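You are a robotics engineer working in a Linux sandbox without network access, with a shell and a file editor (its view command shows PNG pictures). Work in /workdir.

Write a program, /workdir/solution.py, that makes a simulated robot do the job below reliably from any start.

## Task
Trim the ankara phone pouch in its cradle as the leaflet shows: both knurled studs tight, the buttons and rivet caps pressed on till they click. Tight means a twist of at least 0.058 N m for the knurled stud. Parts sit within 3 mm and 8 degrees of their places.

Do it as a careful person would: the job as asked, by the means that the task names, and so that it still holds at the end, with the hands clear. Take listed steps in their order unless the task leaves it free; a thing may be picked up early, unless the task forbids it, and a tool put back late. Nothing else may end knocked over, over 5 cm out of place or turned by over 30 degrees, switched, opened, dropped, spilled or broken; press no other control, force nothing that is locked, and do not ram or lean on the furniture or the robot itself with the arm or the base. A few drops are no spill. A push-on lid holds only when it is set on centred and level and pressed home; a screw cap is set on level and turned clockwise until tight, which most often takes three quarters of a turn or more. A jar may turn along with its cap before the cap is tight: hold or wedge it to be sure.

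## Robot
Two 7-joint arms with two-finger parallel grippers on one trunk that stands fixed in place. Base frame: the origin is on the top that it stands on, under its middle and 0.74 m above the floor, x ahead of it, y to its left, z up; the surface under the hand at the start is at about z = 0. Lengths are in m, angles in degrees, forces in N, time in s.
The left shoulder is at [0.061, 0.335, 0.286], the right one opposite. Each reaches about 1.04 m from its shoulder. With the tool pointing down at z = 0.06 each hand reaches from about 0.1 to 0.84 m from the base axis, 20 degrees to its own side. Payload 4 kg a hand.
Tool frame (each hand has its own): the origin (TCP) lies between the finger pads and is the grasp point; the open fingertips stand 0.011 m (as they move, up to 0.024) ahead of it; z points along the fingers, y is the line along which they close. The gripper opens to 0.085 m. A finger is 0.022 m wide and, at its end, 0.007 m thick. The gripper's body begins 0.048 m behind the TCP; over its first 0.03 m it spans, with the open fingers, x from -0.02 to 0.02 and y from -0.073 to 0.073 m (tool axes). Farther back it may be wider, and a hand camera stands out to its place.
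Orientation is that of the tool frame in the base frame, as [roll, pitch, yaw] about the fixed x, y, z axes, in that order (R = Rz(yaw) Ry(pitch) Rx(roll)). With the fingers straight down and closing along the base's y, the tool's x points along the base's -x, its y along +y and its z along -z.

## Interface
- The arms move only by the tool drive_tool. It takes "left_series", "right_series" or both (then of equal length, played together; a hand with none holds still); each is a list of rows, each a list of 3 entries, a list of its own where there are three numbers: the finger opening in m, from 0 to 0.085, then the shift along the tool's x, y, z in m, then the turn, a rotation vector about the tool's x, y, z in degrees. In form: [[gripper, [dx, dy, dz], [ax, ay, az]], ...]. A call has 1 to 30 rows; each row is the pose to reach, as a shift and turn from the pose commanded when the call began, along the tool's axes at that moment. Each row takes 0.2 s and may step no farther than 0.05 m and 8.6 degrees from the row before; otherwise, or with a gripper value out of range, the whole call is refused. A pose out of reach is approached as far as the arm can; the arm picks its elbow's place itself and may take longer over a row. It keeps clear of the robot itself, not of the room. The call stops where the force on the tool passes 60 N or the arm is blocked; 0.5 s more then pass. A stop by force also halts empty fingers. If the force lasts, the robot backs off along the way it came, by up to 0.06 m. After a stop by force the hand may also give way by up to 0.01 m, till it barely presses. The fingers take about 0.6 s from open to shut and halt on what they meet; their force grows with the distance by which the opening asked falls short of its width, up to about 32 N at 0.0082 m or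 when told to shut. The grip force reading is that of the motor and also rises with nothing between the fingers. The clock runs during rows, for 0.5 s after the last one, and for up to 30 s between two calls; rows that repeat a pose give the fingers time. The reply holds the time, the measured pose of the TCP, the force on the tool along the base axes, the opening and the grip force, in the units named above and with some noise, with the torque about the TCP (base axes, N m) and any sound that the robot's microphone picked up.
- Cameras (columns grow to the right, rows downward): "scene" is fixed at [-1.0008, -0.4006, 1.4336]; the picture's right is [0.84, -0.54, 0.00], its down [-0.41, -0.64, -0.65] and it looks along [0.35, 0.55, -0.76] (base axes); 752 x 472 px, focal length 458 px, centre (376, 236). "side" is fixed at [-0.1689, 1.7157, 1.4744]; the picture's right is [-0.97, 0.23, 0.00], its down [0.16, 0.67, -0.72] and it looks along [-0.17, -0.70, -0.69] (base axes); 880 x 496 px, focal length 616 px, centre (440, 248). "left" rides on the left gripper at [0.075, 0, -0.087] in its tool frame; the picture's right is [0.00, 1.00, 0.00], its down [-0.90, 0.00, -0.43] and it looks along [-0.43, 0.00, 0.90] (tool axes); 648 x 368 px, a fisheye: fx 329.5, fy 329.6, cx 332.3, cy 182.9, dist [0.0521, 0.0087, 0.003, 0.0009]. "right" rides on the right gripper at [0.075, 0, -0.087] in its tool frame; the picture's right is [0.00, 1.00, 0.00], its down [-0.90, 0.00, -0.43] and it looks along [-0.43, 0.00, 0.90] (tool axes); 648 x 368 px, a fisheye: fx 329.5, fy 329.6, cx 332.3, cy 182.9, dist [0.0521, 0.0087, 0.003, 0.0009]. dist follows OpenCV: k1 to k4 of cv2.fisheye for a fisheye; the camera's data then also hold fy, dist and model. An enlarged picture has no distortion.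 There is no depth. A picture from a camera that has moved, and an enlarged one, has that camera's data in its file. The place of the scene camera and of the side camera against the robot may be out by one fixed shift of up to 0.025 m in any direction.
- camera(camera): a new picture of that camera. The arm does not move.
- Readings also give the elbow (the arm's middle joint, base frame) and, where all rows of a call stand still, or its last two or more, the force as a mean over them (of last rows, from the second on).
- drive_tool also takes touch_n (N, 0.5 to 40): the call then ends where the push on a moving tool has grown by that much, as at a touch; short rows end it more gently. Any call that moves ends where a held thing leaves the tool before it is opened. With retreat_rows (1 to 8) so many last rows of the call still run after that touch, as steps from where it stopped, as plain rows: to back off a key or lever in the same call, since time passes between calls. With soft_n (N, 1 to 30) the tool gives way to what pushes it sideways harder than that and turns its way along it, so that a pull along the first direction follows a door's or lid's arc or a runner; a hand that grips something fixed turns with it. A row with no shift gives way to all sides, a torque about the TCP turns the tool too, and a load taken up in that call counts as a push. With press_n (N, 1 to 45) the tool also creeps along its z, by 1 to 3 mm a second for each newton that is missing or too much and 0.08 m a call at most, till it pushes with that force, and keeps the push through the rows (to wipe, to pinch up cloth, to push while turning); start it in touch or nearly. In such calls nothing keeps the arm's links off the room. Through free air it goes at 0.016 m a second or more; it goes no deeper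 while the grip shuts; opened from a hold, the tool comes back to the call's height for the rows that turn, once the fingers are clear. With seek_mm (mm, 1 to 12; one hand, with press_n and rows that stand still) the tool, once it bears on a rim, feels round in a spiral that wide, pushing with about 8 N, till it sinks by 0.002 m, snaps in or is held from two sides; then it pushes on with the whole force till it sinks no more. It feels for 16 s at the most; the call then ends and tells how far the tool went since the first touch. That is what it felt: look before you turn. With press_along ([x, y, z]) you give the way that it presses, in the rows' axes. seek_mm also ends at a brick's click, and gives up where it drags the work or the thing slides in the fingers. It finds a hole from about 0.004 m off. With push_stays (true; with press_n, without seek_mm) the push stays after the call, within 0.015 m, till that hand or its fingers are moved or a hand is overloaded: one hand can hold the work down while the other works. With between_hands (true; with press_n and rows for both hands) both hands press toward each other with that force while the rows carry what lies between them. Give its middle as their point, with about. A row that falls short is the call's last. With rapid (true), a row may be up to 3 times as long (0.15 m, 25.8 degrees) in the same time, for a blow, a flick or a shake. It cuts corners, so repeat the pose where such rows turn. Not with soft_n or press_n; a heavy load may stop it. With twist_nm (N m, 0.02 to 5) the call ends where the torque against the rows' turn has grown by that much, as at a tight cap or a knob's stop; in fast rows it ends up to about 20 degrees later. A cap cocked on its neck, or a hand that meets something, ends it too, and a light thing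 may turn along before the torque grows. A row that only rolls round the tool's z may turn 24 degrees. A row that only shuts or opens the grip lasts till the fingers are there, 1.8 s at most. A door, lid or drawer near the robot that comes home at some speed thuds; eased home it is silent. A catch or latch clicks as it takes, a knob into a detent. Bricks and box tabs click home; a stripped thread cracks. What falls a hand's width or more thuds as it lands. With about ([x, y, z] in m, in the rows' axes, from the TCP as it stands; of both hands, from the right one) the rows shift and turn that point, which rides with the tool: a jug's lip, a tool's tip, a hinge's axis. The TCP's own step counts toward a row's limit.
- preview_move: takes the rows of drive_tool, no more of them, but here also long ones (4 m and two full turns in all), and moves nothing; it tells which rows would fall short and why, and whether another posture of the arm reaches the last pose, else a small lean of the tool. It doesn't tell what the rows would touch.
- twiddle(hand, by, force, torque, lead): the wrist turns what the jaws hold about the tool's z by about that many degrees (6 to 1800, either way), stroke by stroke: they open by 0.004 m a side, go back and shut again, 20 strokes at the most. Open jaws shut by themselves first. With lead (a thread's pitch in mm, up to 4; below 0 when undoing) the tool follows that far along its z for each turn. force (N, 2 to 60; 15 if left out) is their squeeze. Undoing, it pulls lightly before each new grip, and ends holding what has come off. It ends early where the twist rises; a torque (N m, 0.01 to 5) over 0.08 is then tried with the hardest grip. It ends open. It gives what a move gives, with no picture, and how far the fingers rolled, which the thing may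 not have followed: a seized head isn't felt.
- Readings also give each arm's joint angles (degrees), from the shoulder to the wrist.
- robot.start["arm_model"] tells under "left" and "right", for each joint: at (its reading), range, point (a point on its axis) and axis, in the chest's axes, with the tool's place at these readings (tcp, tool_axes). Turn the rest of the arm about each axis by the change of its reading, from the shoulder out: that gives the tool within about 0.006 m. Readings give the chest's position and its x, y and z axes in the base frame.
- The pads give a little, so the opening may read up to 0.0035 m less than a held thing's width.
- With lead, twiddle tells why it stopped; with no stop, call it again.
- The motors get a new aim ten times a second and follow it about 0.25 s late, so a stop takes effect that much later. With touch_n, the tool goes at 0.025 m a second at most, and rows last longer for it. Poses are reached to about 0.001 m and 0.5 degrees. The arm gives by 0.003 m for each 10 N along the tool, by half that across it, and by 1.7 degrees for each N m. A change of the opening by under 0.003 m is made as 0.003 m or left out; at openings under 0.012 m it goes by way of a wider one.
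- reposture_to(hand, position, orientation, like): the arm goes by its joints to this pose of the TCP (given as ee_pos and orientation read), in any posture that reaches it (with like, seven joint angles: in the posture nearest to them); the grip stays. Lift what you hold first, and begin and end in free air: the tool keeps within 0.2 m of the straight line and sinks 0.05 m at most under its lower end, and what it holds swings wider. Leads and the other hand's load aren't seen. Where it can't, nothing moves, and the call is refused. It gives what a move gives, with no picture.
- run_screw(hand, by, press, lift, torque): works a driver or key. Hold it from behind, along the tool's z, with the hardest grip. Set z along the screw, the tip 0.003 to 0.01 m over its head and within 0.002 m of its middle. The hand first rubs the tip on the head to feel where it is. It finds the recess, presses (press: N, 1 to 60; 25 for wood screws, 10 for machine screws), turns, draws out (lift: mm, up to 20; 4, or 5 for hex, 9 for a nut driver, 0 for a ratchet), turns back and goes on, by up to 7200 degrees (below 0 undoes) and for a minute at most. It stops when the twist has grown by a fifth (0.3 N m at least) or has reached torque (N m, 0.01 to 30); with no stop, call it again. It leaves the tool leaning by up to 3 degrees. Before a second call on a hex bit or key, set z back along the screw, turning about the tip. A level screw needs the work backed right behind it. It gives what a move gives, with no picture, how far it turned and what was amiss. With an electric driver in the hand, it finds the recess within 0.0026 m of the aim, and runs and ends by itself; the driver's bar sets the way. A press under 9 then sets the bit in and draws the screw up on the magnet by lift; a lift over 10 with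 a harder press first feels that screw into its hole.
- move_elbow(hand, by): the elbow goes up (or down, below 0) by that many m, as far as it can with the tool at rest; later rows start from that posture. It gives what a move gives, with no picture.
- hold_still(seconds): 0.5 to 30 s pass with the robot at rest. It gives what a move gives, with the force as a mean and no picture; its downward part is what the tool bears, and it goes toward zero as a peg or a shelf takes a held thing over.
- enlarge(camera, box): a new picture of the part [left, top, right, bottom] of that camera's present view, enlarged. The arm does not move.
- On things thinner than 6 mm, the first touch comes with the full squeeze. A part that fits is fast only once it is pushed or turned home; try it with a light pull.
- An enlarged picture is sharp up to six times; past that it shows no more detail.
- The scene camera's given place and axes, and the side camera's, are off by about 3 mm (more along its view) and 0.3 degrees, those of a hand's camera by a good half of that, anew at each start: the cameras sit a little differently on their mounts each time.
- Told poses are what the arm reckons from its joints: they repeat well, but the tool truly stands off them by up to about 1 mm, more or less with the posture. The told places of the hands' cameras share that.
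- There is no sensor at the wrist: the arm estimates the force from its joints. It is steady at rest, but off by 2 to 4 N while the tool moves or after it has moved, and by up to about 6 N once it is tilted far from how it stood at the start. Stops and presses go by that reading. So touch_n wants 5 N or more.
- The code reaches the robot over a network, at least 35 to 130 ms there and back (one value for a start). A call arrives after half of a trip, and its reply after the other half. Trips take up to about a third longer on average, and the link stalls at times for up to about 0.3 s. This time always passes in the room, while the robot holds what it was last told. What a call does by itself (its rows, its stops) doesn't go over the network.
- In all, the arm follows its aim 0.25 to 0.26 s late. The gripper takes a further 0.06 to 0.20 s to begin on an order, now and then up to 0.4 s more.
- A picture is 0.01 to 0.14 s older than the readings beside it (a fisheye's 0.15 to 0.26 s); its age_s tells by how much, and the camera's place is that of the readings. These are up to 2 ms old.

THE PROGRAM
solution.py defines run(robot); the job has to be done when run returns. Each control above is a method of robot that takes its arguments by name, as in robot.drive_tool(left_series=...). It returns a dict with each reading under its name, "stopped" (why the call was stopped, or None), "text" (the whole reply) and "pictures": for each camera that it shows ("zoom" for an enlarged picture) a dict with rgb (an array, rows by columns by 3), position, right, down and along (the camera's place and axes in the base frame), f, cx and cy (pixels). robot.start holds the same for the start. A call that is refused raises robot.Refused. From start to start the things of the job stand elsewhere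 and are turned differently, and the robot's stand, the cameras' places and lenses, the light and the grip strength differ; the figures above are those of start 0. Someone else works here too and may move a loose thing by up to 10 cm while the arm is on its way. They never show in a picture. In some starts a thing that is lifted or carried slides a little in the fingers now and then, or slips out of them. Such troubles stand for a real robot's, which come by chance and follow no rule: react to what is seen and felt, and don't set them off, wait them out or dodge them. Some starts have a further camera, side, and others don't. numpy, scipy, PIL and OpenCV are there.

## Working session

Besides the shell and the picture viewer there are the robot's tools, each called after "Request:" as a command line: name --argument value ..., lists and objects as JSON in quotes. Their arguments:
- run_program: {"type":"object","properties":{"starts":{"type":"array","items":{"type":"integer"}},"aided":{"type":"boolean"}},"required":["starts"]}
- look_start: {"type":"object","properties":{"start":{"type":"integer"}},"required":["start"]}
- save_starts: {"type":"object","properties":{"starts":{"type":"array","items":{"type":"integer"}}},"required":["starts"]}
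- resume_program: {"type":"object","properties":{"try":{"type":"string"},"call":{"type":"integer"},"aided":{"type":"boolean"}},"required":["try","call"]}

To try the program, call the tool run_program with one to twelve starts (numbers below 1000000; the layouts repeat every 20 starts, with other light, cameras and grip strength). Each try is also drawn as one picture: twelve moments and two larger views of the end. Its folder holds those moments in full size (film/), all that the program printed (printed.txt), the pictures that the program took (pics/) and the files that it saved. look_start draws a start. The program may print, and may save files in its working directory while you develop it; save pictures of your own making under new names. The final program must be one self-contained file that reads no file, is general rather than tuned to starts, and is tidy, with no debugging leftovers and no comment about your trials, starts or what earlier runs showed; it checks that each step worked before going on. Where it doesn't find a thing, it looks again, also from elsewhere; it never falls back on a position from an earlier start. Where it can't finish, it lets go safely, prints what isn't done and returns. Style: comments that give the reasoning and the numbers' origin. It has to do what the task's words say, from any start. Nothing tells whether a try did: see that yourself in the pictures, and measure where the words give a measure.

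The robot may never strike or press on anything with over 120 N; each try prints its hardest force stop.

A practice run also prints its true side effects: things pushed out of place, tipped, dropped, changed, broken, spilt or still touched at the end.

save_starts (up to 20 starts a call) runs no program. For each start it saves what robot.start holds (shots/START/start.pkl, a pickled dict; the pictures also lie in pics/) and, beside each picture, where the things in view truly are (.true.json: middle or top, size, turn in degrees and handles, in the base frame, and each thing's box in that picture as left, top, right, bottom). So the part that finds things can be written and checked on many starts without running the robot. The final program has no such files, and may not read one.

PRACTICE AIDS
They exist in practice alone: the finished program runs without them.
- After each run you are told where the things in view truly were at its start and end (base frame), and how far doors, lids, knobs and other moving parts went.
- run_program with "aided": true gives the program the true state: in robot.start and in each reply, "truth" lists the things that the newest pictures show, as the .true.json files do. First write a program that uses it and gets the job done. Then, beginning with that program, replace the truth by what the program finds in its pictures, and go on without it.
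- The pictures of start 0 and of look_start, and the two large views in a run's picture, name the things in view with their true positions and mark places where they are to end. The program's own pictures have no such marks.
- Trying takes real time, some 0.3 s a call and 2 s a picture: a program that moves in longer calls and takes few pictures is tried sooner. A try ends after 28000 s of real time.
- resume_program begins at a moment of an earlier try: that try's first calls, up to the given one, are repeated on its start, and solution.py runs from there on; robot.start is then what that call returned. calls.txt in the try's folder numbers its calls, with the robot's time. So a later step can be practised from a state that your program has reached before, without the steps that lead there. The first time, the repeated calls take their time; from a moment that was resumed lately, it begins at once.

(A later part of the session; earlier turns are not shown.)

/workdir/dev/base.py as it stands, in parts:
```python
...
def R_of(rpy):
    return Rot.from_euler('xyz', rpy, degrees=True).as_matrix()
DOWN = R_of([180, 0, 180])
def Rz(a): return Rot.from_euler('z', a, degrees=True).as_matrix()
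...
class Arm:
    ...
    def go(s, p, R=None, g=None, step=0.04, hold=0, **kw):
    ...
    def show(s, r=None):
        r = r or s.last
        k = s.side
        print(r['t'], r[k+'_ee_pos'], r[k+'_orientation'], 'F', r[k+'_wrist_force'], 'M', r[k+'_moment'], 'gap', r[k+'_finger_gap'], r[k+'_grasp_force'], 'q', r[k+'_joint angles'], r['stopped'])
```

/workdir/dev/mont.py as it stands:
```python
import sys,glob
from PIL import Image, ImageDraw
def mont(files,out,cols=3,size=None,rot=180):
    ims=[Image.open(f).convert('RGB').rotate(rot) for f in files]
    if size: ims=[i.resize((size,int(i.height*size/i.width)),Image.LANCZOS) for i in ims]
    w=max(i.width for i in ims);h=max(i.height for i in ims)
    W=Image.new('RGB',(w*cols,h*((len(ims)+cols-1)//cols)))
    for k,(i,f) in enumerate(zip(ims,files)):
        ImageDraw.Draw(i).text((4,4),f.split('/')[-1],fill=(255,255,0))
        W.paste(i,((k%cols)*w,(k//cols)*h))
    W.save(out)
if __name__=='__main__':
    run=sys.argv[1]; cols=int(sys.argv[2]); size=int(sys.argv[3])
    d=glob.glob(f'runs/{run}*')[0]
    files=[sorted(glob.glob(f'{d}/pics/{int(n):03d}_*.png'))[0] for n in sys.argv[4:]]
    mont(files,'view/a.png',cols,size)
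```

View /workdir/view/b.png

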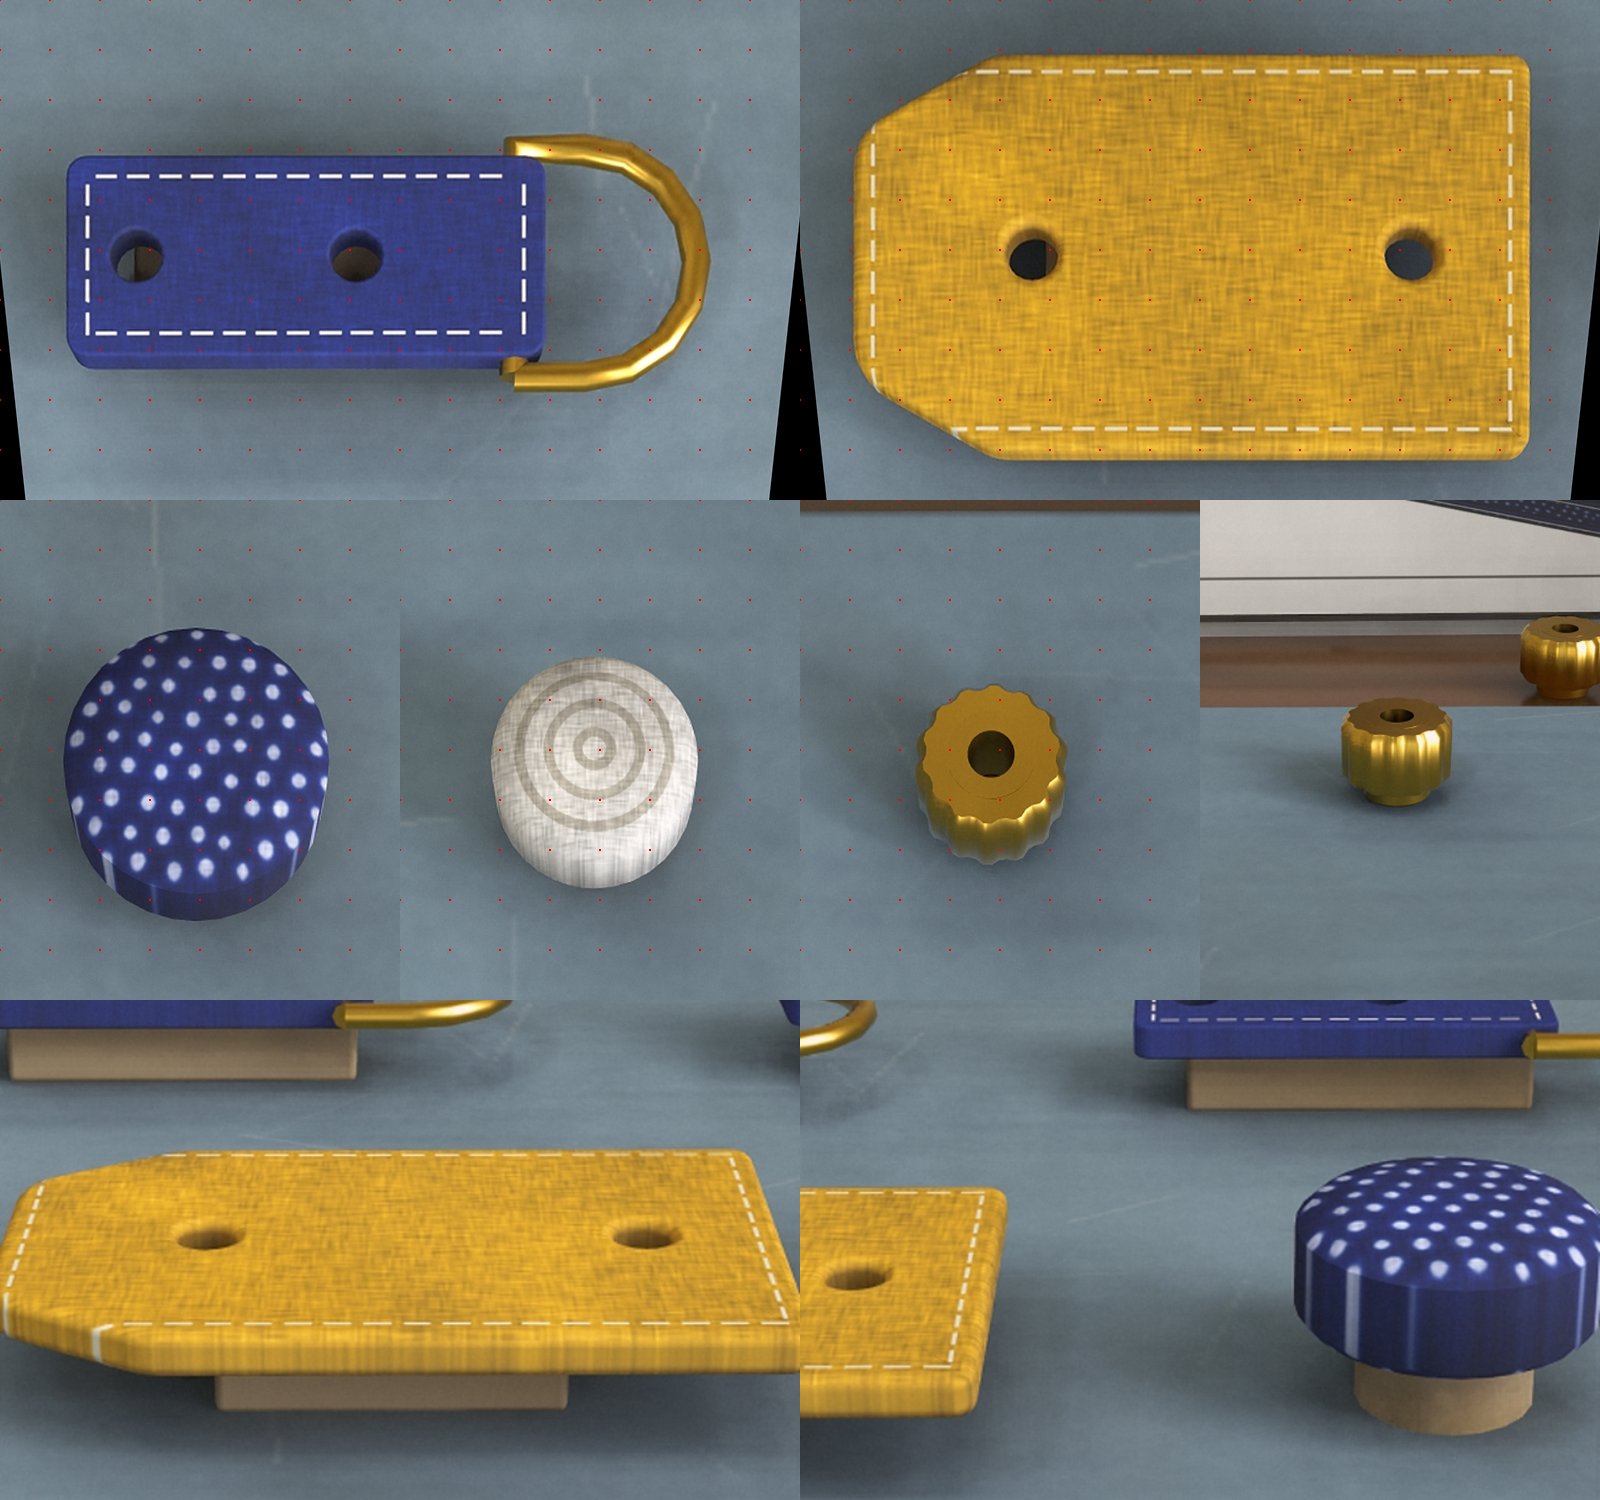

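```bash
cd /workdir
cat dev/base.py > solution.py; cat >> solution.py <<'EOF'

def tip(w): return 0.011+math.sqrt(.0575**2-(w/2-.0055)**2)-.044
def run(robot):
    L, A = Arm(robot,'left'), Arm(robot,'right')
    def zoom(a, c, w):
        h=min(w/2,368-c[1],c[1])
        return robot.enlarge(camera=a.side, box=[c[0]-w/2,c[1]-h,c[0]+w/2,c[1]+h])
    def meas(a): return np.array(a.last[a.side+'_ee_pos'])
    def sync(a):
        a.p=meas(a); a.R=R_of(a.last[a.side+'_orientation'])
    def fine(a,p,R,g=None):
        p=np.array(p)
        a.go(p,R,g); 
        for k in range(3):
            e=p-meas(a); print('  err',np.round(e*1000,1), a.last[a.side+'_orientation'])
            if np.linalg.norm(e)<0.00015: break
            sync(a); a.go(p,R,g,hold=1)
    def say(t,r): 
        print(t,end=' ');A.show(r)
        ex=[l for l in r['text'].split('\n') if not l.startswith(('left','right','chest','t:'))]
        if ex: print('    ',ex)
    L.go([0.35,0.62,0.3])
    A.go([0.41,0.05,0.06],DOWN,g=0.0,hold=2); zoom(A,(332,240),130)
    r=A.go([0.41,0.05,0.028],touch_n=6,step=0.002); say('touch',r)
    sync(A); A.go([0.41,0.05,0.06]); sync(A)
    Y=Rz(-90)@DOWN
    # strap
    fine(A,[0.3615,-0.0086,0.07],Y,0.032)
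    fine(A,[0.3615,-0.0086,0.017+tip(0.02)],Y)
    zoom(A,(332,235),160)
    r=A.go(A.p,g=0.010,hold=2); say('grip',r)
    zoom(A,(332,235),160)
    r=A.go(A.p+[0,0,0.03]); say('lift',r)
    zoom(A,(332,235),160)
    T=np.array([0.3366,0.1084,0.027+tip(0.02)])
    fine(A,T+[0,0,0.018],Y)
    zoom(A,(332,200),220)
    r=A.go(A.p+[0,0,-0.020],touch_n=6,step=0.002); say('set',r)
    zoom(A,(332,200),220)
    sync(A)
    r=A.go(A.p,g=0.028,hold=2); say('open',r)
    A.go(A.p+[0,0,0.04]); sync(A)
    zoom(A,(332,183),160)
    # stud
    fine(A,[0.4386,0.2429,0.07],DOWN,0.03)
    fine(A,[0.4386,0.2429,0.0135+tip(0.015)],DOWN)
    zoom(A,(332,235),108)
    r=A.go(A.p,g=0.005,hold=2); say('grip',r)
    r=A.go(A.p+[0,0,0.04]); say('lift',r)
    zoom(A,(332,235),108)
    T=np.array([0.3366,0.0974,0.040+0.0045+tip(0.015)])
    fine(A,T+[0,0,0.003],DOWN)
    zoom(A,(332,220),130)
    r=A.go(A.p+[0,0,-0.012],touch_n=6,step=0.001); say('set',r)
    zoom(A,(332,220),130)
    r=robot.hold_still(seconds=0.5); say('still',r)
    r=robot.twiddle(hand='right',by=1800,force=30,torque=0.07,lead=0.7); say('tw',r)
    zoom(A,(332,220),130)
    print(r['text'])
EOF
```

```text
(no output)
```

Request:
run_program --starts '[0]' --aided true

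```text
start 0: the program ran to its end; ended at 112 s after 50 calls; force stops 0; side effects: none; picture: runs/004_start0/film.png
truly, at the start (base frame, m): dotted pocket band middle [0.377, 0.34, 0.019], turned -90.0 degrees; yellow closing tab middle [0.287, -0.041, 0.019], turned -90.0 degrees; strap loop middle [0.362, -0.024, 0.019], turned -90.0 degrees; strap loop middle [0.362, -0.119, 0.019], turned -90.0 degrees; knurled stud middle [0.439, 0.242, 0.015], turned -71.0 degrees; knurled stud middle [0.499, 0.212, 0.006], turned 173.0 degrees; rivet cap middle [0.407, 0.415, 0.021], turned -90.0 degrees; rivet cap middle [0.352, 0.415, 0.021], turned -90.0 degrees; large button middle [0.287, -0.115, 0.023], turned -90.0 degrees; green covered button middle [0.272, 0.36, 0.022], turned -90.0 degrees; orange covered button middle [0.272, 0.415, 0.022], turned -90.0 degrees; white covered button middle [0.272, 0.305, 0.022], turned -90.0 degrees; stiffened phone pouch middle [0.302, 0.15, 0.025], turned -90.0 degrees; pouch work board middle [0.342, 0.15, 0.01], turned -90.0 degrees; pouch leaflet middle [0.624, 0.129, 0.133], turned -89.0 degrees; folded green pouch middle [0.26, 0.75, 0.009], turned -86.0 degrees
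truly, at the end (base frame, m): dotted pocket band middle [0.377, 0.34, 0.019], turned -90.0 degrees; yellow closing tab middle [0.287, -0.041, 0.019], turned -90.0 degrees; strap loop middle [0.337, 0.093, 0.029], turned -90.0 degrees; strap loop middle [0.362, -0.119, 0.019], turned -90.0 degrees; knurled stud middle [0.336, 0.097, 0.04], turned 163.0 degrees; knurled stud middle [0.499, 0.212, 0.006], turned 173.0 degrees; rivet cap middle [0.407, 0.415, 0.021], turned -90.0 degrees; rivet cap middle [0.352, 0.415, 0.021], turned -90.0 degrees; large button middle [0.287, -0.115, 0.023], turned -90.0 degrees; green covered button middle [0.272, 0.36, 0.022], turned -90.0 degrees; orange covered button middle [0.272, 0.415, 0.022], turned -90.0 degrees; white covered button middle [0.272, 0.305, 0.022], turned -90.0 degrees; stiffened phone pouch middle [0.302, 0.151, 0.025], turned -91.0 degrees; pouch work board middle [0.342, 0.15, 0.01], turned -90.0 degrees; pouch leaflet middle [0.624, 0.129, 0.133], turned -89.0 degrees; folded green pouch middle [0.26, 0.75, 0.009], turned -86.0 degrees
2.0, 0.8, -0.4] M [0.03, 0.12, -0.04] gap 0.0284 0.1 q [71.6, 46.3, 23.3, 91.2, -23.0, 47.1, 51.1] None
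  err [-0.2 -0.3  0.7] [-179.7, 0.0, -179.9]
  err [ 0.2  0.3 -0.7] [-179.9, 0.1, 180.0]
  err [ 0.   0.4 -0.5] [179.9, -0.4, 180.0]
  err [ 0.2 -0.2  1.3] [179.8, 0.3, -180.0]
  err [ 0.1 -0.2 -0.6] [-179.8, 0.0, -180.0]
  err [ 0.3 -0.4  0.3] [-179.8, 0.0, -180.0]
grip 41.8 [0.4395, 0.2426, 0.0384] [179.5, -0.1, 180.0] F [1.2, 0.4, -0.3] M [0.02, 0.17, -0.04] gap 0.014 27.8 q [57.1, 67.0, 3.0, 41.9, -3.3, 70.8, 125.2] None
lift 42.7 [0.4395, 0.2427, 0.0788] [179.4, -0.1, 180.0] F [0.6, 1.0, -0.8] M [-0.09, 0.06, -0.13] gap 0.014 27.3 q [56.9, 64.5, 2.6, 39.8, -2.8, 75.2, 124.9] None
  err [-0.1  0.5  0.1] [179.5, -0.1, 180.0]
  err [-0.3  0.1  0.4] [-179.8, 0.0, -180.0]
  err [-0.3  0.2  0.3] [-179.8, 0.0, -180.0]
set 49.4 [0.3361, 0.0981, 0.0695] [179.5, -0.1, 180.0] F [0.4, 0.5, -0.9] M [-0.12, 0.02, 0.0] gap 0.014 27.4 q [57.9, 42.1, 1.9, 92.1, -2.3, 45.5, 125.1] stopped in row 7 (right hand): the force on the tool changed by as much as was asked; the commanded pose now lies on the row's line, as far along as the tool got
     ["stopped in row 7 (right hand): the force on the tool changed by as much as was asked; the commanded pose now lies on the row's line, as far along as the tool got"]
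still 50.5 [0.3362, 0.0982, 0.0695] [179.5, -0.1, 180.0] F [0.3, 0.3, -1.2] M [-0.11, 0.02, 0.0] gap 0.014 27.4 q [58.0, 42.1, 1.9, 92.1, -2.3, 45.6, 125.1] None
tw 112.4 [0.3357, 0.0973, 0.0665] [179.9, 0.6, -130.2] F [0.9, 0.2, -0.6] M [0.1, 0.14, -0.08] gap 0.022 0.0 q [83.5, 48.6, 44.9, 93.9, -40.7, 54.3, -154.0] None
     ['fingers rolled: 850.0', 'strokes: 5']
t: 112.4
left_ee_pos: [0.3511, 0.6201, 0.2995]
left_orientation: [180.0, 0.0, 180.0]
left_wrist_force: [0.9, -0.5, 0.9]
left_mean force: [0.89, -0.57, 0.94]
left_moment: [-0.09, 0.02, -0.06]
left_finger_gap: 0.0852
left_grasp_force: 0.0
left_joint angles: [-9.6, 18.0, 48.2, 91.8, -13.7, 76.3, -120.3]
left_elbow: [0.191, 0.3598, 0.6851]
right_ee_pos: [0.3357, 0.0973, 0.0665]
right_orientation: [179.9, 0.6, -130.2]
right_wrist_force: [0.9, 0.2, -0.6]
right_mean force: [0.97, 0.36, -0.72]
right_moment: [0.1, 0.14, -0.08]
right_finger_gap: 0.022
right_grasp_force: 0.0
right_joint angles: [83.5, 48.6, 44.9, 93.9, -40.7, 54.3, -154.0]
right_elbow: [0.1029, -0.0142, 0.5609]
chest position: [-0.0, -0.0002, 0.2858]
chest axes: [[1.0, 0.0, 0.0], [0.0, 1.0, 0.0], [0.0, 0.0, 1.0]]
fingers rolled: 850.0
strokes: 5
```

```bash
cd /workdir; head -22 runs/004_start0/printed.txt | cut -c1-260; ls runs/004_start0/pics/*zoom.png | xargs -n1 basename | cut -c1-3 | tr '\n' ' '; python3 dev/mont.py 004 4 480 $(ls runs/004_start0/pics/*zoom.png | xargs -n1 basename | cut -c1-3)
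```

```text
touch 8.5 [0.41, 0.0496, 0.0329] [179.9, 0.0, -179.9] F [-0.5, 0.4, -1.2] M [-0.16, -0.07, -0.03] gap 0.0 26.0 q [46.8, 46.5, -0.7, 91.4, 0.7, 42.1, 132.4] stopped in row 16 (right hand): the force on the tool changed by as much as was asked; the commanded pos
     ["stopped in row 16 (right hand): the force on the tool changed by as much as was asked; the commanded pose now lies on the row's line, as far along as the tool got"]
  err [ 0.2 -0.1  0. ] [-179.8, -0.1, 90.1]
  err [-0.1  0.3  0.4] [179.8, 0.2, 89.7]
  err [ 0.   0.3 -0.6] [-179.8, -0.1, 90.2]
  err [-0.5 -0.3  0.5] [179.8, 0.3, 89.7]
  err [ 0.3 -0.5 -0.6] [-179.8, -0.1, 90.2]
  err [0.2 1.1 0.4] [-179.8, 0.0, 90.2]
grip 20.3 [0.3609, -0.0081, 0.041] [179.7, -0.1, 89.8] F [0.4, 1.3, -1.8] M [-0.2, 0.08, -0.1] gap 0.02 29.7 q [61.0, 40.1, 21.0, 107.9, -23.1, 35.8, 64.1] None
lift 21.1 [0.361, -0.0076, 0.0719] [179.7, -0.2, 89.8] F [0.8, 0.1, -1.6] M [0.0, 0.19, -0.05] gap 0.02 29.6 q [63.3, 36.9, 24.2, 106.9, -22.1, 40.5, 63.4] None
  err [-0.5  0.   0.3] [179.7, 0.1, 89.7]
  err [ 0.5 -0.4 -0.1] [179.7, -0.1, 90.3]
  err [ 0.  -0.5 -0.1] [-179.6, 0.0, 89.8]
set 28.1 [0.3371, 0.1083, 0.0509] [179.8, -0.1, 89.8] F [0.3, 0.6, 1.7] M [-0.09, 0.03, 0.01] gap 0.02 29.4 q [71.7, 46.2, 23.5, 91.2, -23.0, 47.2, 50.8] None
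open 29.7 [0.3372, 0.1085, 0.0504] [179.9, -0.1, 90.1] F [2.0, 0.8, -0.4] M [0.03, 0.12, -0.04] gap 0.0284 0.1 q [71.6, 46.3, 23.3, 91.2, -23.0, 47.1, 51.1] None
  err [-0.2 -0.3  0.7] [-179.7, 0.0, -179.9]
  err [ 0.2  0.3 -0.7] [-179.9, 0.1, 180.0]
  err [ 0.   0.4 -0.5] [179.9, -0.4, 180.0]
  err [ 0.2 -0.2  1.3] [179.8, 0.3, -180.0]
  err [ 0.1 -0.2 -0.6] [-179.8, 0.0, -180.0]
  err [ 0.3 -0.4  0.3] [-179.8, 0.0, -180.0]
grip 41.8 [0.4395, 0.2426, 0.0384] [179.5, -0.1, 180.0] F [1.2, 0.4, -0.3] M [0.02, 0.17, -0.04] gap 0.014 27.8 q [57.1, 67.0, 3.0, 41.9, -3.3, 70.8, 125.2] None
003 016 019 021 026 029 032 043 046 052 054 059 
```

View /workdir/view/a.png

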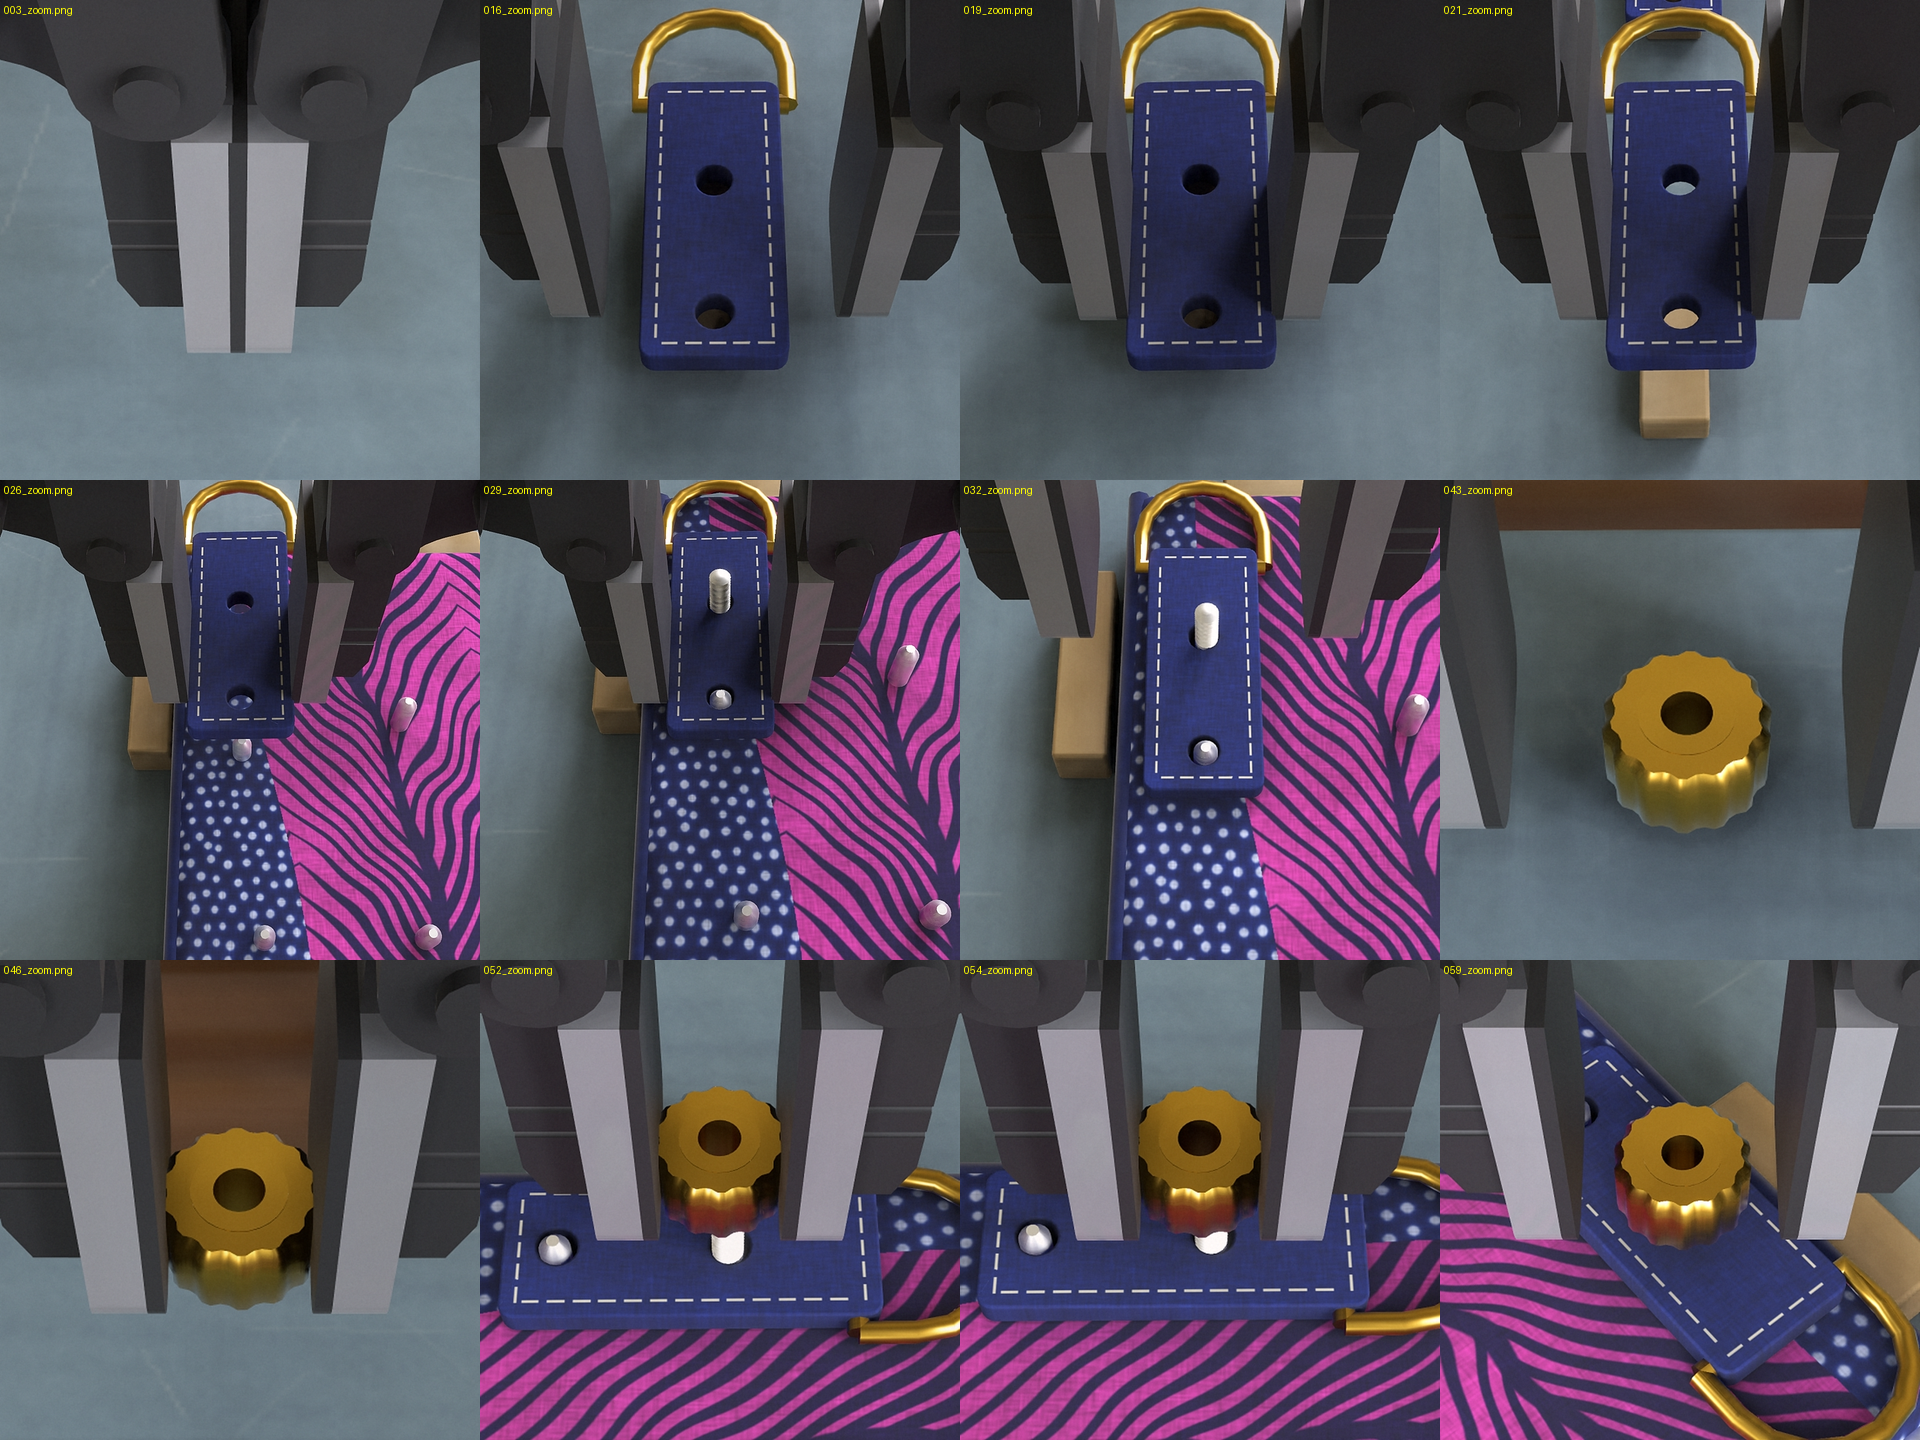

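```bash
cd /workdir; cat dev/base.py > solution.py; cat >> solution.py <<'EOF'

def tip(w): return 0.011+math.sqrt(.0575**2-(w/2-.0055)**2)-.044
def run(robot):
    A = None
    robot.start = robot.hold_still(seconds=0.5)
    A = Arm(robot,'right')
    def zoom(a, c, w):
        h=min(w/2,368-c[1],c[1])
        return robot.enlarge(camera=a.side, box=[c[0]-w/2,c[1]-h,c[0]+w/2,c[1]+h])
    def meas(a): return np.array(a.last[a.side+'_ee_pos'])
    def sync(a):
        a.p=meas(a); a.R=R_of(a.last[a.side+'_orientation'])
    def say(t,r): 
        print(t,end=' ');A.show(r)
        ex=[l for l in r['text'].split('\n') if not l.startswith(('left','right','chest','t:'))]
        if ex: print('    ',ex)
    def err(t):
        print(t,np.round((meas(A)-A.p)*1000,1),np.round(Rot.from_matrix(R_of(A.last['right_orientation'])@A.R.T).as_rotvec(degrees=True),1),A.last['right_joint angles'])
    for k in range(3):
        r=robot.twiddle(hand='right',by=1800,force=30,torque=0.07,lead=1.0); say('tw',r); A.last=r
        r2=zoom(A,(332,220),130); print([ (t['centre'],t['yaw']) for t in r2['truth']['things'] if 'stud' in t['name'] or 'phone' in t['name']] if isinstance(r2['truth'],dict) else r2['truth'])
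        if 'stop' in r['text'] or 'why' in r['text']: break
    sync(A); A.go(A.p+[0,0,0.04]); sync(A)
    A.go([0.30,0.10,0.11],Rz(90)@A.R); A.go([0.30,0.10,0.11],Rz(90)@A.R); A.go([0.30,0.10,0.11],DOWN); err('home')
    for k in range(3):
        A.last=robot.hold_still(seconds=0.5); err('still')
    for d in [(0,0),(0.3,0),(0,0.3),(-0.6,-0.6),(0.3,0.3)]:
        A.go(A.p+[d[0]/1000,d[1]/1000,0.01]); err('up')
        A.go(A.p+[0,0,-0.01]); err('down')
    for k in range(5):
        A.go(A.p+[0,0,-0.002]); err('d2')
    for k in range(5):
        A.go(A.p+[0.0003,0,0]); err('x.3')
    for k in range(4):
        A.go(A.p+[0,0.0003,0]); err('y.3')
    for k in range(3):
        A.go(A.p); err('same')
EOF
```

```text
(no output)
```

Request:
resume_program --try "runs/004_start0" --call 50 --aided true

```text
start 0: the program ran to its end; ended at 223 s after 39 calls; force stops 0; side effects: none; picture: runs/005_start0/film.png
truly, at the start (base frame, m): dotted pocket band middle [0.377, 0.34, 0.019], turned -90.0 degrees; yellow closing tab middle [0.287, -0.041, 0.019], turned -90.0 degrees; strap loop middle [0.362, -0.024, 0.019], turned -90.0 degrees; strap loop middle [0.362, -0.119, 0.019], turned -90.0 degrees; knurled stud middle [0.439, 0.242, 0.015], turned -71.0 degrees; knurled stud middle [0.499, 0.212, 0.006], turned 173.0 degrees; rivet cap middle [0.407, 0.415, 0.021], turned -90.0 degrees; rivet cap middle [0.352, 0.415, 0.021], turned -90.0 degrees; large button middle [0.287, -0.115, 0.023], turned -90.0 degrees; green covered button middle [0.272, 0.36, 0.022], turned -90.0 degrees; orange covered button middle [0.272, 0.415, 0.022], turned -90.0 degrees; white covered button middle [0.272, 0.305, 0.022], turned -90.0 degrees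; stiffened phone pouch middle [0.302, 0.15, 0.025], turned -90.0 degrees; pouch work board middle [0.342, 0.15, 0.01], turned -90.0 degrees; pouch leaflet middle [0.624, 0.129, 0.133], turned -89.0 degrees; folded green pouch middle [0.26, 0.75, 0.009], turned -86.0 degrees
truly, at the end (base frame, m): dotted pocket band middle [0.377, 0.34, 0.019], turned -90.0 degrees; yellow closing tab middle [0.287, -0.041, 0.019], turned -90.0 degrees; strap loop middle [0.336, 0.092, 0.029], turned -90.0 degrees; strap loop middle [0.362, -0.119, 0.019], turned -90.0 degrees; knurled stud middle [0.336, 0.097, 0.038], turned -38.0 degrees; knurled stud middle [0.499, 0.212, 0.006], turned 173.0 degrees; rivet cap middle [0.407, 0.415, 0.021], turned -90.0 degrees; rivet cap middle [0.352, 0.415, 0.021], turned -90.0 degrees; large button middle [0.287, -0.115, 0.023], turned -90.0 degrees; green covered button middle [0.272, 0.36, 0.022], turned -90.0 degrees; orange covered button middle [0.272, 0.415, 0.022], turned -90.0 degrees; white covered button middle [0.272, 0.305, 0.022], turned -90.0 degrees; stiffened phone pouch middle [0.301, 0.15, 0.025], turned -91.0 degrees; pouch work board middle [0.342, 0.15, 0.01], turned -90.0 degrees; pouch leaflet middle [0.624, 0.129, 0.133], turned -89.0 degrees; folded green pouch middle [0.26, 0.75, 0.009], turned -86.0 degrees
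.1] [41.1, 41.5, -32.1, 92.4, 26.0, 53.8, 97.5]
still [0.1 0.3 0.6] [-0.  -0.1 -0. ] [41.1, 41.4, -32.1, 92.4, 26.0, 53.8, 97.5]
still [0.1 0.2 0.5] [-0.  -0.1 -0. ] [41.1, 41.4, -32.1, 92.4, 26.0, 53.8, 97.5]
still [0.1 0.3 0.5] [-0.  -0.1 -0. ] [41.1, 41.4, -32.1, 92.4, 26.0, 53.8, 97.5]
up [ 0.4  0.  -0.2] [-0.  -0.1 -0.1] [40.8, 40.6, -32.6, 91.9, 25.4, 55.1, 97.9]
down [-0.2 -0.3  0.4] [-0.1 -0.1 -0. ] [41.1, 41.4, -32.2, 92.5, 26.0, 53.7, 97.5]
up [-0.3  0.2  0.2] [-0.  -0.1 -0.1] [40.8, 40.6, -32.7, 91.9, 25.5, 55.1, 97.9]
down [-0.1  0.5 -0.1] [-0.1 -0.1 -0. ] [41.1, 41.5, -32.3, 92.4, 26.1, 53.8, 97.4]
up [ 0.4  0.  -0.1] [-0.  -0.1 -0.1] [40.8, 40.8, -32.7, 91.8, 25.6, 55.1, 97.9]
down [ 0.1 -0.3  0. ] [-0.  -0.1 -0. ] [41.0, 41.5, -32.3, 92.4, 26.2, 53.8, 97.4]
up [0.4 0.2 0. ] [-0.  -0.1 -0.1] [40.7, 40.7, -32.8, 91.9, 25.6, 55.0, 97.8]
down [ 0.2 -0.4 -0.3] [-0.1 -0.1 -0. ] [40.9, 41.5, -32.4, 92.6, 26.3, 53.7, 97.3]
up [ 0.4 -0.1  0. ] [-0.  -0.1 -0.1] [40.6, 40.7, -32.9, 91.9, 25.7, 55.1, 97.8]
down [-0.4  0.2 -0.5] [-0.1  0.   0. ] [41.0, 41.6, -32.5, 92.5, 26.3, 53.8, 97.2]
d2 [-0.1  0.2 -0.9] [-0.1 -0.1 -0.1] [41.0, 41.8, -32.4, 92.6, 26.4, 53.5, 97.1]
d2 [-0.1  0.2  0.3] [-0.1 -0.1 -0. ] [41.1, 41.9, -32.3, 92.7, 26.5, 53.3, 97.1]
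d2 [-0.2  0.1 -0.1] [-0.1 -0.1 -0. ] [41.1, 42.0, -32.2, 92.8, 26.6, 53.0, 96.9]
d2 [-0.2  0.  -0.4] [-0.1 -0.1 -0. ] [41.2, 42.3, -32.1, 92.9, 26.8, 52.7, 96.8]
d2 [-0.2  0.1 -0.5] [-0.  -0.1 -0. ] [41.3, 42.4, -32.0, 93.0, 26.9, 52.4, 96.7]
x.3 [ 0.7 -0.5 -0.4] [-0.  -0.1 -0. ] [41.1, 42.4, -32.0, 93.1, 26.9, 52.4, 96.8]
x.3 [ 0.3 -0.5 -0.4] [-0.  -0.1 -0. ] [41.1, 42.4, -32.0, 93.1, 26.9, 52.4, 96.8]
x.3 [-0.  -0.5 -0.4] [-0.  -0.1 -0. ] [41.1, 42.4, -32.0, 93.1, 26.9, 52.4, 96.8]
x.3 [-0.3 -0.5 -0.4] [-0.  -0.1 -0. ] [41.1, 42.4, -32.0, 93.1, 26.9, 52.4, 96.8]
x.3 [ 0.6 -0.3 -0.3] [-0.  -0.1 -0.1] [41.0, 42.5, -32.0, 92.9, 26.9, 52.5, 97.0]
y.3 [ 0.5 -0.5 -0.3] [-0.  -0.1 -0. ] [41.0, 42.5, -32.0, 92.9, 26.9, 52.5, 97.0]
y.3 [ 0.5 -0.8 -0.2] [-0.  -0.1 -0. ] [41.0, 42.5, -32.0, 92.9, 26.9, 52.5, 97.0]
y.3 [-0.5 -0.5 -0.4] [-0.  -0.1 -0. ] [41.2, 42.5, -32.0, 92.9, 26.9, 52.5, 96.9]
y.3 [ 0.3  0.3 -0.6] [-0.  -0.1 -0. ] [41.2, 42.6, -32.0, 92.6, 26.9, 52.6, 96.9]
same [ 0.3  0.3 -0.6] [-0.  -0.1 -0. ] [41.2, 42.6, -32.0, 92.7, 26.9, 52.6, 96.9]
same [ 0.3  0.3 -0.6] [-0.  -0.1 -0. ] [41.2, 42.6, -32.0, 92.7, 26.9, 52.6, 96.9]
same [ 0.3  0.3 -0.6] [-0.  -0.1 -0. ] [41.2, 42.6, -32.0, 92.7, 26.9, 52.6, 96.9]
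```

```bash
cd /workdir; head -10 runs/005_start0/printed.txt | cut -c1-330; grep -n twiddle runs/005_start0/calls.txt
```

```text
tw 186.4 [0.3351, 0.0963, 0.066] [179.7, 0.3, -150.4] F [0.4, 0.8, -1.6] M [0.07, 0.07, -0.23] gap 0.022 0.0 q [83.0, 48.5, 44.1, 93.8, -40.1, 54.2, -174.6] None
     ['fingers rolled: 920.0', 'strokes: 6']
[{'name': 'dotted pocket band', 'centre': [0.377, 0.34, 0.019], 'size': [0.048, 0.09, 0.004], 'yaw': -90.0, 'tilt': 0, 'foot_top_z': [0.017, 0.021]}, {'name': 'yellow closing tab', 'centre': [0.287, -0.041, 0.019], 'size': [0.068, 0.04, 0.004], 'yaw': -90.0, 'tilt': 0, 'foot_top_z': [0.017, 0.021]}, {'name': 'strap loop', 'centr
tw 187.8 [0.3351, 0.0966, 0.0682] [179.5, 0.4, -150.4] F [-0.4, -0.4, 0.9] M [0.13, -0.14, -0.02] gap 0.0 24.9 q [83.0, 48.2, 44.1, 93.9, -40.2, 54.2, -174.6] the grip shut on nothing
     ['fingers rolled: 0.0', 'strokes: 0', 'stopped: the grip shut on nothing']
[{'name': 'dotted pocket band', 'centre': [0.377, 0.34, 0.019], 'size': [0.048, 0.09, 0.004], 'yaw': -90.0, 'tilt': 0, 'foot_top_z': [0.017, 0.021]}, {'name': 'yellow closing tab', 'centre': [0.287, -0.041, 0.019], 'size': [0.068, 0.04, 0.004], 'yaw': -90.0, 'tilt': 0, 'foot_top_z': [0.017, 0.021]}, {'name': 'strap loop', 'centr
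home [0.6 0.2 0.2] [-0.1  0.  -0.1] [41.1, 41.5, -32.1, 92.4, 26.0, 53.8, 97.5]
still [0.1 0.3 0.6] [-0.  -0.1 -0. ] [41.1, 41.4, -32.1, 92.4, 26.0, 53.8, 97.5]
still [0.1 0.2 0.5] [-0.  -0.1 -0. ] [41.1, 41.4, -32.1, 92.4, 26.0, 53.8, 97.5]
still [0.1 0.3 0.5] [-0.  -0.1 -0. ] [41.1, 41.4, -32.1, 92.4, 26.0, 53.8, 97.5]
49:49 112.4 s twiddle
52:52 186.4 s twiddle
54:54 187.8 s twiddle
```

```bash
cd /workdir
cat dev/base.py > solution.py; cat >> solution.py <<'EOF'

def tip(w): return 0.011+math.sqrt(.0575**2-(w/2-.0055)**2)-.044
def run(robot):
    robot.start = robot.hold_still(seconds=0.5)
    A = Arm(robot,'right'); L=Arm(robot,'left')
    def zoom(a, c, w):
        h=min(w/2,368-c[1],c[1])
        return robot.enlarge(camera=a.side, box=[c[0]-w/2,c[1]-h,c[0]+w/2,c[1]+h])
    def meas(a): return np.array(a.last[a.side+'_ee_pos'])
    def sync(a):
        a.p=meas(a)
    def say(t,r,a=A): 
        print(t,end=' ');a.show(r)
        ex=[l[:150] for l in r['text'].split('\n') if not l.startswith(('left','right','chest','t:'))]
        if ex: print('    ',ex)
    def tr(r,*names): print('   TRUE',[(t['name'][:6],t['centre'],t['yaw'],t['tilt']) for t in r['truth'] if any(n in t['name'] for n in names)])
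    A.go([0.3362,0.0972,0.0585],Rz(50)@DOWN); 
    for k in range(4):
        A.R=R_of(A.last['right_orientation']);sync(A)
        r=A.go(A.p,g=0.012,hold=1); say('grip',r)
        r=robot.twiddle(hand='right',by=1800,force=20,torque=0.07,lead=0.7); say('tw',r); A.last=r
        tr(zoom(A,(332,220),130),'stud','phone')
        if 'stopped' in r['text']: break
    for tq in [0.07,0.09]:
        A.R=R_of(A.last['right_orientation']);sync(A)
        r=A.go(A.p,g=0.012,hold=1); say('grip',r)
        r=robot.twiddle(hand='right',by=90,force=20,torque=tq,lead=0.7); say('tw',r); A.last=r
        tr(zoom(A,(332,220),130),'stud','phone')
    A.R=R_of(A.last['right_orientation']);sync(A)
    A.go(A.p+[0,0,0.04],g=0.022)
    while A.last['right_joint angles'][6]<20: A.go(A.p,Rz(90)@A.R)
    A.go(A.p,DOWN)
    # tab
    A.go([0.2866,-0.0402,0.07],DOWN,0.08)
    A.go([0.2866,-0.0402,0.0165+tip(0.068)])
    r=A.go(A.p,g=0.06,hold=2); say('grip',r)
    r=A.go(A.p+[0,0,0.03]); say('lift',r)
    zoom(A,(332,235),260)
    A.go([0.3012,0.0963,0.05+tip(0.068)]); A.go(A.p+[0,0,-0.010])
    r=A.go(A.p+[0,0,-0.017],touch_n=6,step=0.002); say('set',r); sync(A)
    tr(zoom(A,(332,235),260),'tab','phone')
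    A.go(A.p,g=0.073,hold=1); A.go(A.p+[0,0,0.04])
    # big
    A.go([0.2866,-0.1146,0.07],DOWN,0.04)
    A.go([0.2866,-0.1146,0.018+tip(0.027)])
    r=A.go(A.p,g=0.0,hold=2); say('grip',r)
    r=A.go(A.p+[0,0,0.03]); say('lift',r)
    zoom(A,(332,235),130)
    A.go([0.3012,0.1123,0.05+tip(0.027)]); A.go(A.p+[0,0,-0.010])
    r=A.go(A.p+[0,0,-0.012],touch_n=6,step=0.001); say('set',r); sync(A)
    tr(zoom(A,(332,235),130),'large','phone')
    for f in [15,25,35,45]:
        r=A.go(A.p,hold=7,press_n=f); say(f'press{f}',r); sync(A)
        tr(zoom(A,(332,235),130),'large','phone')
        if 'click' in r['text']: break
    A.go(A.p,g=0.034,hold=1); A.go(A.p+[0,0,0.04])
    tr(zoom(A,(332,183),260),'large','phone','tab')
EOF
```

```text
(no output)
```

Request:
resume_program --try "runs/004_start0" --call 50 --aided true

```text
start 0: the program ran to its end; ended at 322 s after 50 calls; force stops 0; side effects: none; picture: runs/006_start0/film.png
truly, at the start (base frame, m): dotted pocket band middle [0.377, 0.34, 0.019], turned -90.0 degrees; yellow closing tab middle [0.287, -0.041, 0.019], turned -90.0 degrees; strap loop middle [0.362, -0.024, 0.019], turned -90.0 degrees; strap loop middle [0.362, -0.119, 0.019], turned -90.0 degrees; knurled stud middle [0.439, 0.242, 0.015], turned -71.0 degrees; knurled stud middle [0.499, 0.212, 0.006], turned 173.0 degrees; rivet cap middle [0.407, 0.415, 0.021], turned -90.0 degrees; rivet cap middle [0.352, 0.415, 0.021], turned -90.0 degrees; large button middle [0.287, -0.115, 0.023], turned -90.0 degrees; green covered button middle [0.272, 0.36, 0.022], turned -90.0 degrees; orange covered button middle [0.272, 0.415, 0.022], turned -90.0 degrees; white covered button middle [0.272, 0.305, 0.022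], turned -90.0 degrees; stiffened phone pouch middle [0.302, 0.15, 0.025], turned -90.0 degrees; pouch work board middle [0.342, 0.15, 0.01], turned -90.0 degrees; pouch leaflet middle [0.624, 0.129, 0.133], turned -89.0 degrees; folded green pouch middle [0.26, 0.75, 0.009], turned -86.0 degrees
truly, at the end (base frame, m): dotted pocket band middle [0.377, 0.34, 0.019], turned -90.0 degrees; yellow closing tab middle [0.303, 0.097, 0.029], turned -90.0 degrees; strap loop middle [0.339, 0.095, 0.029], turned -88.0 degrees; strap loop middle [0.362, -0.119, 0.019], turned -90.0 degrees; knurled stud middle [0.338, 0.099, 0.037], turned -39.0 degrees; knurled stud middle [0.499, 0.212, 0.006], turned 173.0 degrees; rivet cap middle [0.407, 0.415, 0.021], turned -90.0 degrees; rivet cap middle [0.352, 0.415, 0.021], turned -90.0 degrees; large button middle [0.303, 0.113, 0.037], turned -90.0 degrees; green covered button middle [0.272, 0.36, 0.022], turned -90.0 degrees; orange covered button middle [0.272, 0.415, 0.022], turned -90.0 degrees; white covered button middle [0.272, 0.305, 0.022], turned -90.0 degrees; stiffened phone pouch middle [0.302, 0.151, 0.025], turned -89.0 degrees; pouch work board middle [0.342, 0.15, 0.01], turned -90.0 degrees; pouch leaflet middle [0.624, 0.129, 0.133], turned -89.0 degrees; folded green pouch middle [0.26, 0.75, 0.009], turned -86.0 degrees
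s was asked; the commanded pose now lies on the row's line, as far along as the tool got
     ["stopped in row 9 (right hand): the force on the tool changed by as much as was asked; the commanded pose now lies on the row's line, as far along as t"]
   TRUE [('yellow', [0.303, 0.096, 0.03], -90.0, 2), ('stiffe', [0.302, 0.15, 0.024], -89.0, 0)]
grip 303.9 [0.286, -0.1152, 0.0414] [-179.9, 0.2, 179.8] F [0.5, -0.2, -0.3] M [0.08, 0.08, -0.09] gap 0.0268 32.2 q [17.3, 36.1, -35.7, 130.3, 48.6, 27.5, 87.1] None
lift 304.7 [0.2857, -0.1149, 0.0724] [-179.9, 0.2, 179.8] F [1.1, 1.2, -1.7] M [-0.22, 0.13, -0.23] gap 0.0268 32.1 q [12.1, 32.6, -42.6, 128.8, 42.1, 33.3, 92.8] None
set 310.0 [0.3015, 0.1128, 0.0569] [-179.9, 0.2, 179.8] F [-0.1, 1.3, -0.1] M [-0.28, -0.08, 0.0] gap 0.0268 32.1 q [38.1, 50.5, -40.1, 92.2, 39.3, 52.2, 86.9] stopped in row 10 (right hand): the force on the tool changed by as much as was asked; the commanded pose now lies on the row's line, as far along as the tool got
     ["stopped in row 10 (right hand): the force on the tool changed by as much as was asked; the commanded pose now lies on the row's line, as far along as "]
   TRUE [('large ', [0.302, 0.113, 0.038], -90.0, 1), ('stiffe', [0.302, 0.15, 0.025], -89.0, 0)]
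press15 312.2 [0.3016, 0.1125, 0.0555] [179.8, 0.4, 179.7] F [0.1, -2.0, 14.7] M [-0.19, 0.1, 0.03] gap 0.0268 31.9 q [38.1, 50.5, -39.9, 92.7, 39.6, 51.5, 86.5] None
     ['heard: snap']
   TRUE [('large ', [0.303, 0.113, 0.037], -90.0, 0), ('stiffe', [0.302, 0.15, 0.024], -89.0, 0)]
press25 314.4 [0.3017, 0.113, 0.0553] [-180.0, 0.5, 179.7] F [-1.4, -4.5, 24.3] M [-0.37, 0.11, 0.01] gap 0.0268 31.7 q [38.3, 50.5, -39.8, 92.5, 39.6, 51.7, 86.4] None
   TRUE [('large ', [0.303, 0.113, 0.037], -90.0, 0), ('stiffe', [0.302, 0.151, 0.024], -89.0, 0)]
press35 316.7 [0.3019, 0.1135, 0.0547] [-180.0, 0.4, 179.7] F [-2.4, -7.4, 34.6] M [-0.55, 0.24, -0.04] gap 0.0268 31.9 q [38.3, 50.7, -39.8, 92.4, 39.6, 51.7, 86.5] None
   TRUE [('large ', [0.303, 0.113, 0.037], -90.0, 0), ('stiffe', [0.302, 0.151, 0.024], -89.0, 0)]
press45 318.9 [0.302, 0.1137, 0.0547] [-180.0, 0.4, 179.6] F [-3.7, -10.5, 44.3] M [-0.64, 0.29, -0.08] gap 0.0268 31.3 q [38.4, 50.7, -39.7, 92.3, 39.6, 51.7, 86.4] None
   TRUE [('large ', [0.303, 0.113, 0.037], -90.0, 0), ('stiffe', [0.302, 0.151, 0.024], -89.0, 0)]
   TRUE [('yellow', [0.303, 0.097, 0.029], -90.0, 0), ('large ', [0.303, 0.113, 0.037], -90.0, 0), ('stiffe', [0.302, 0.151, 0.025], -89.0, 0)]
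```

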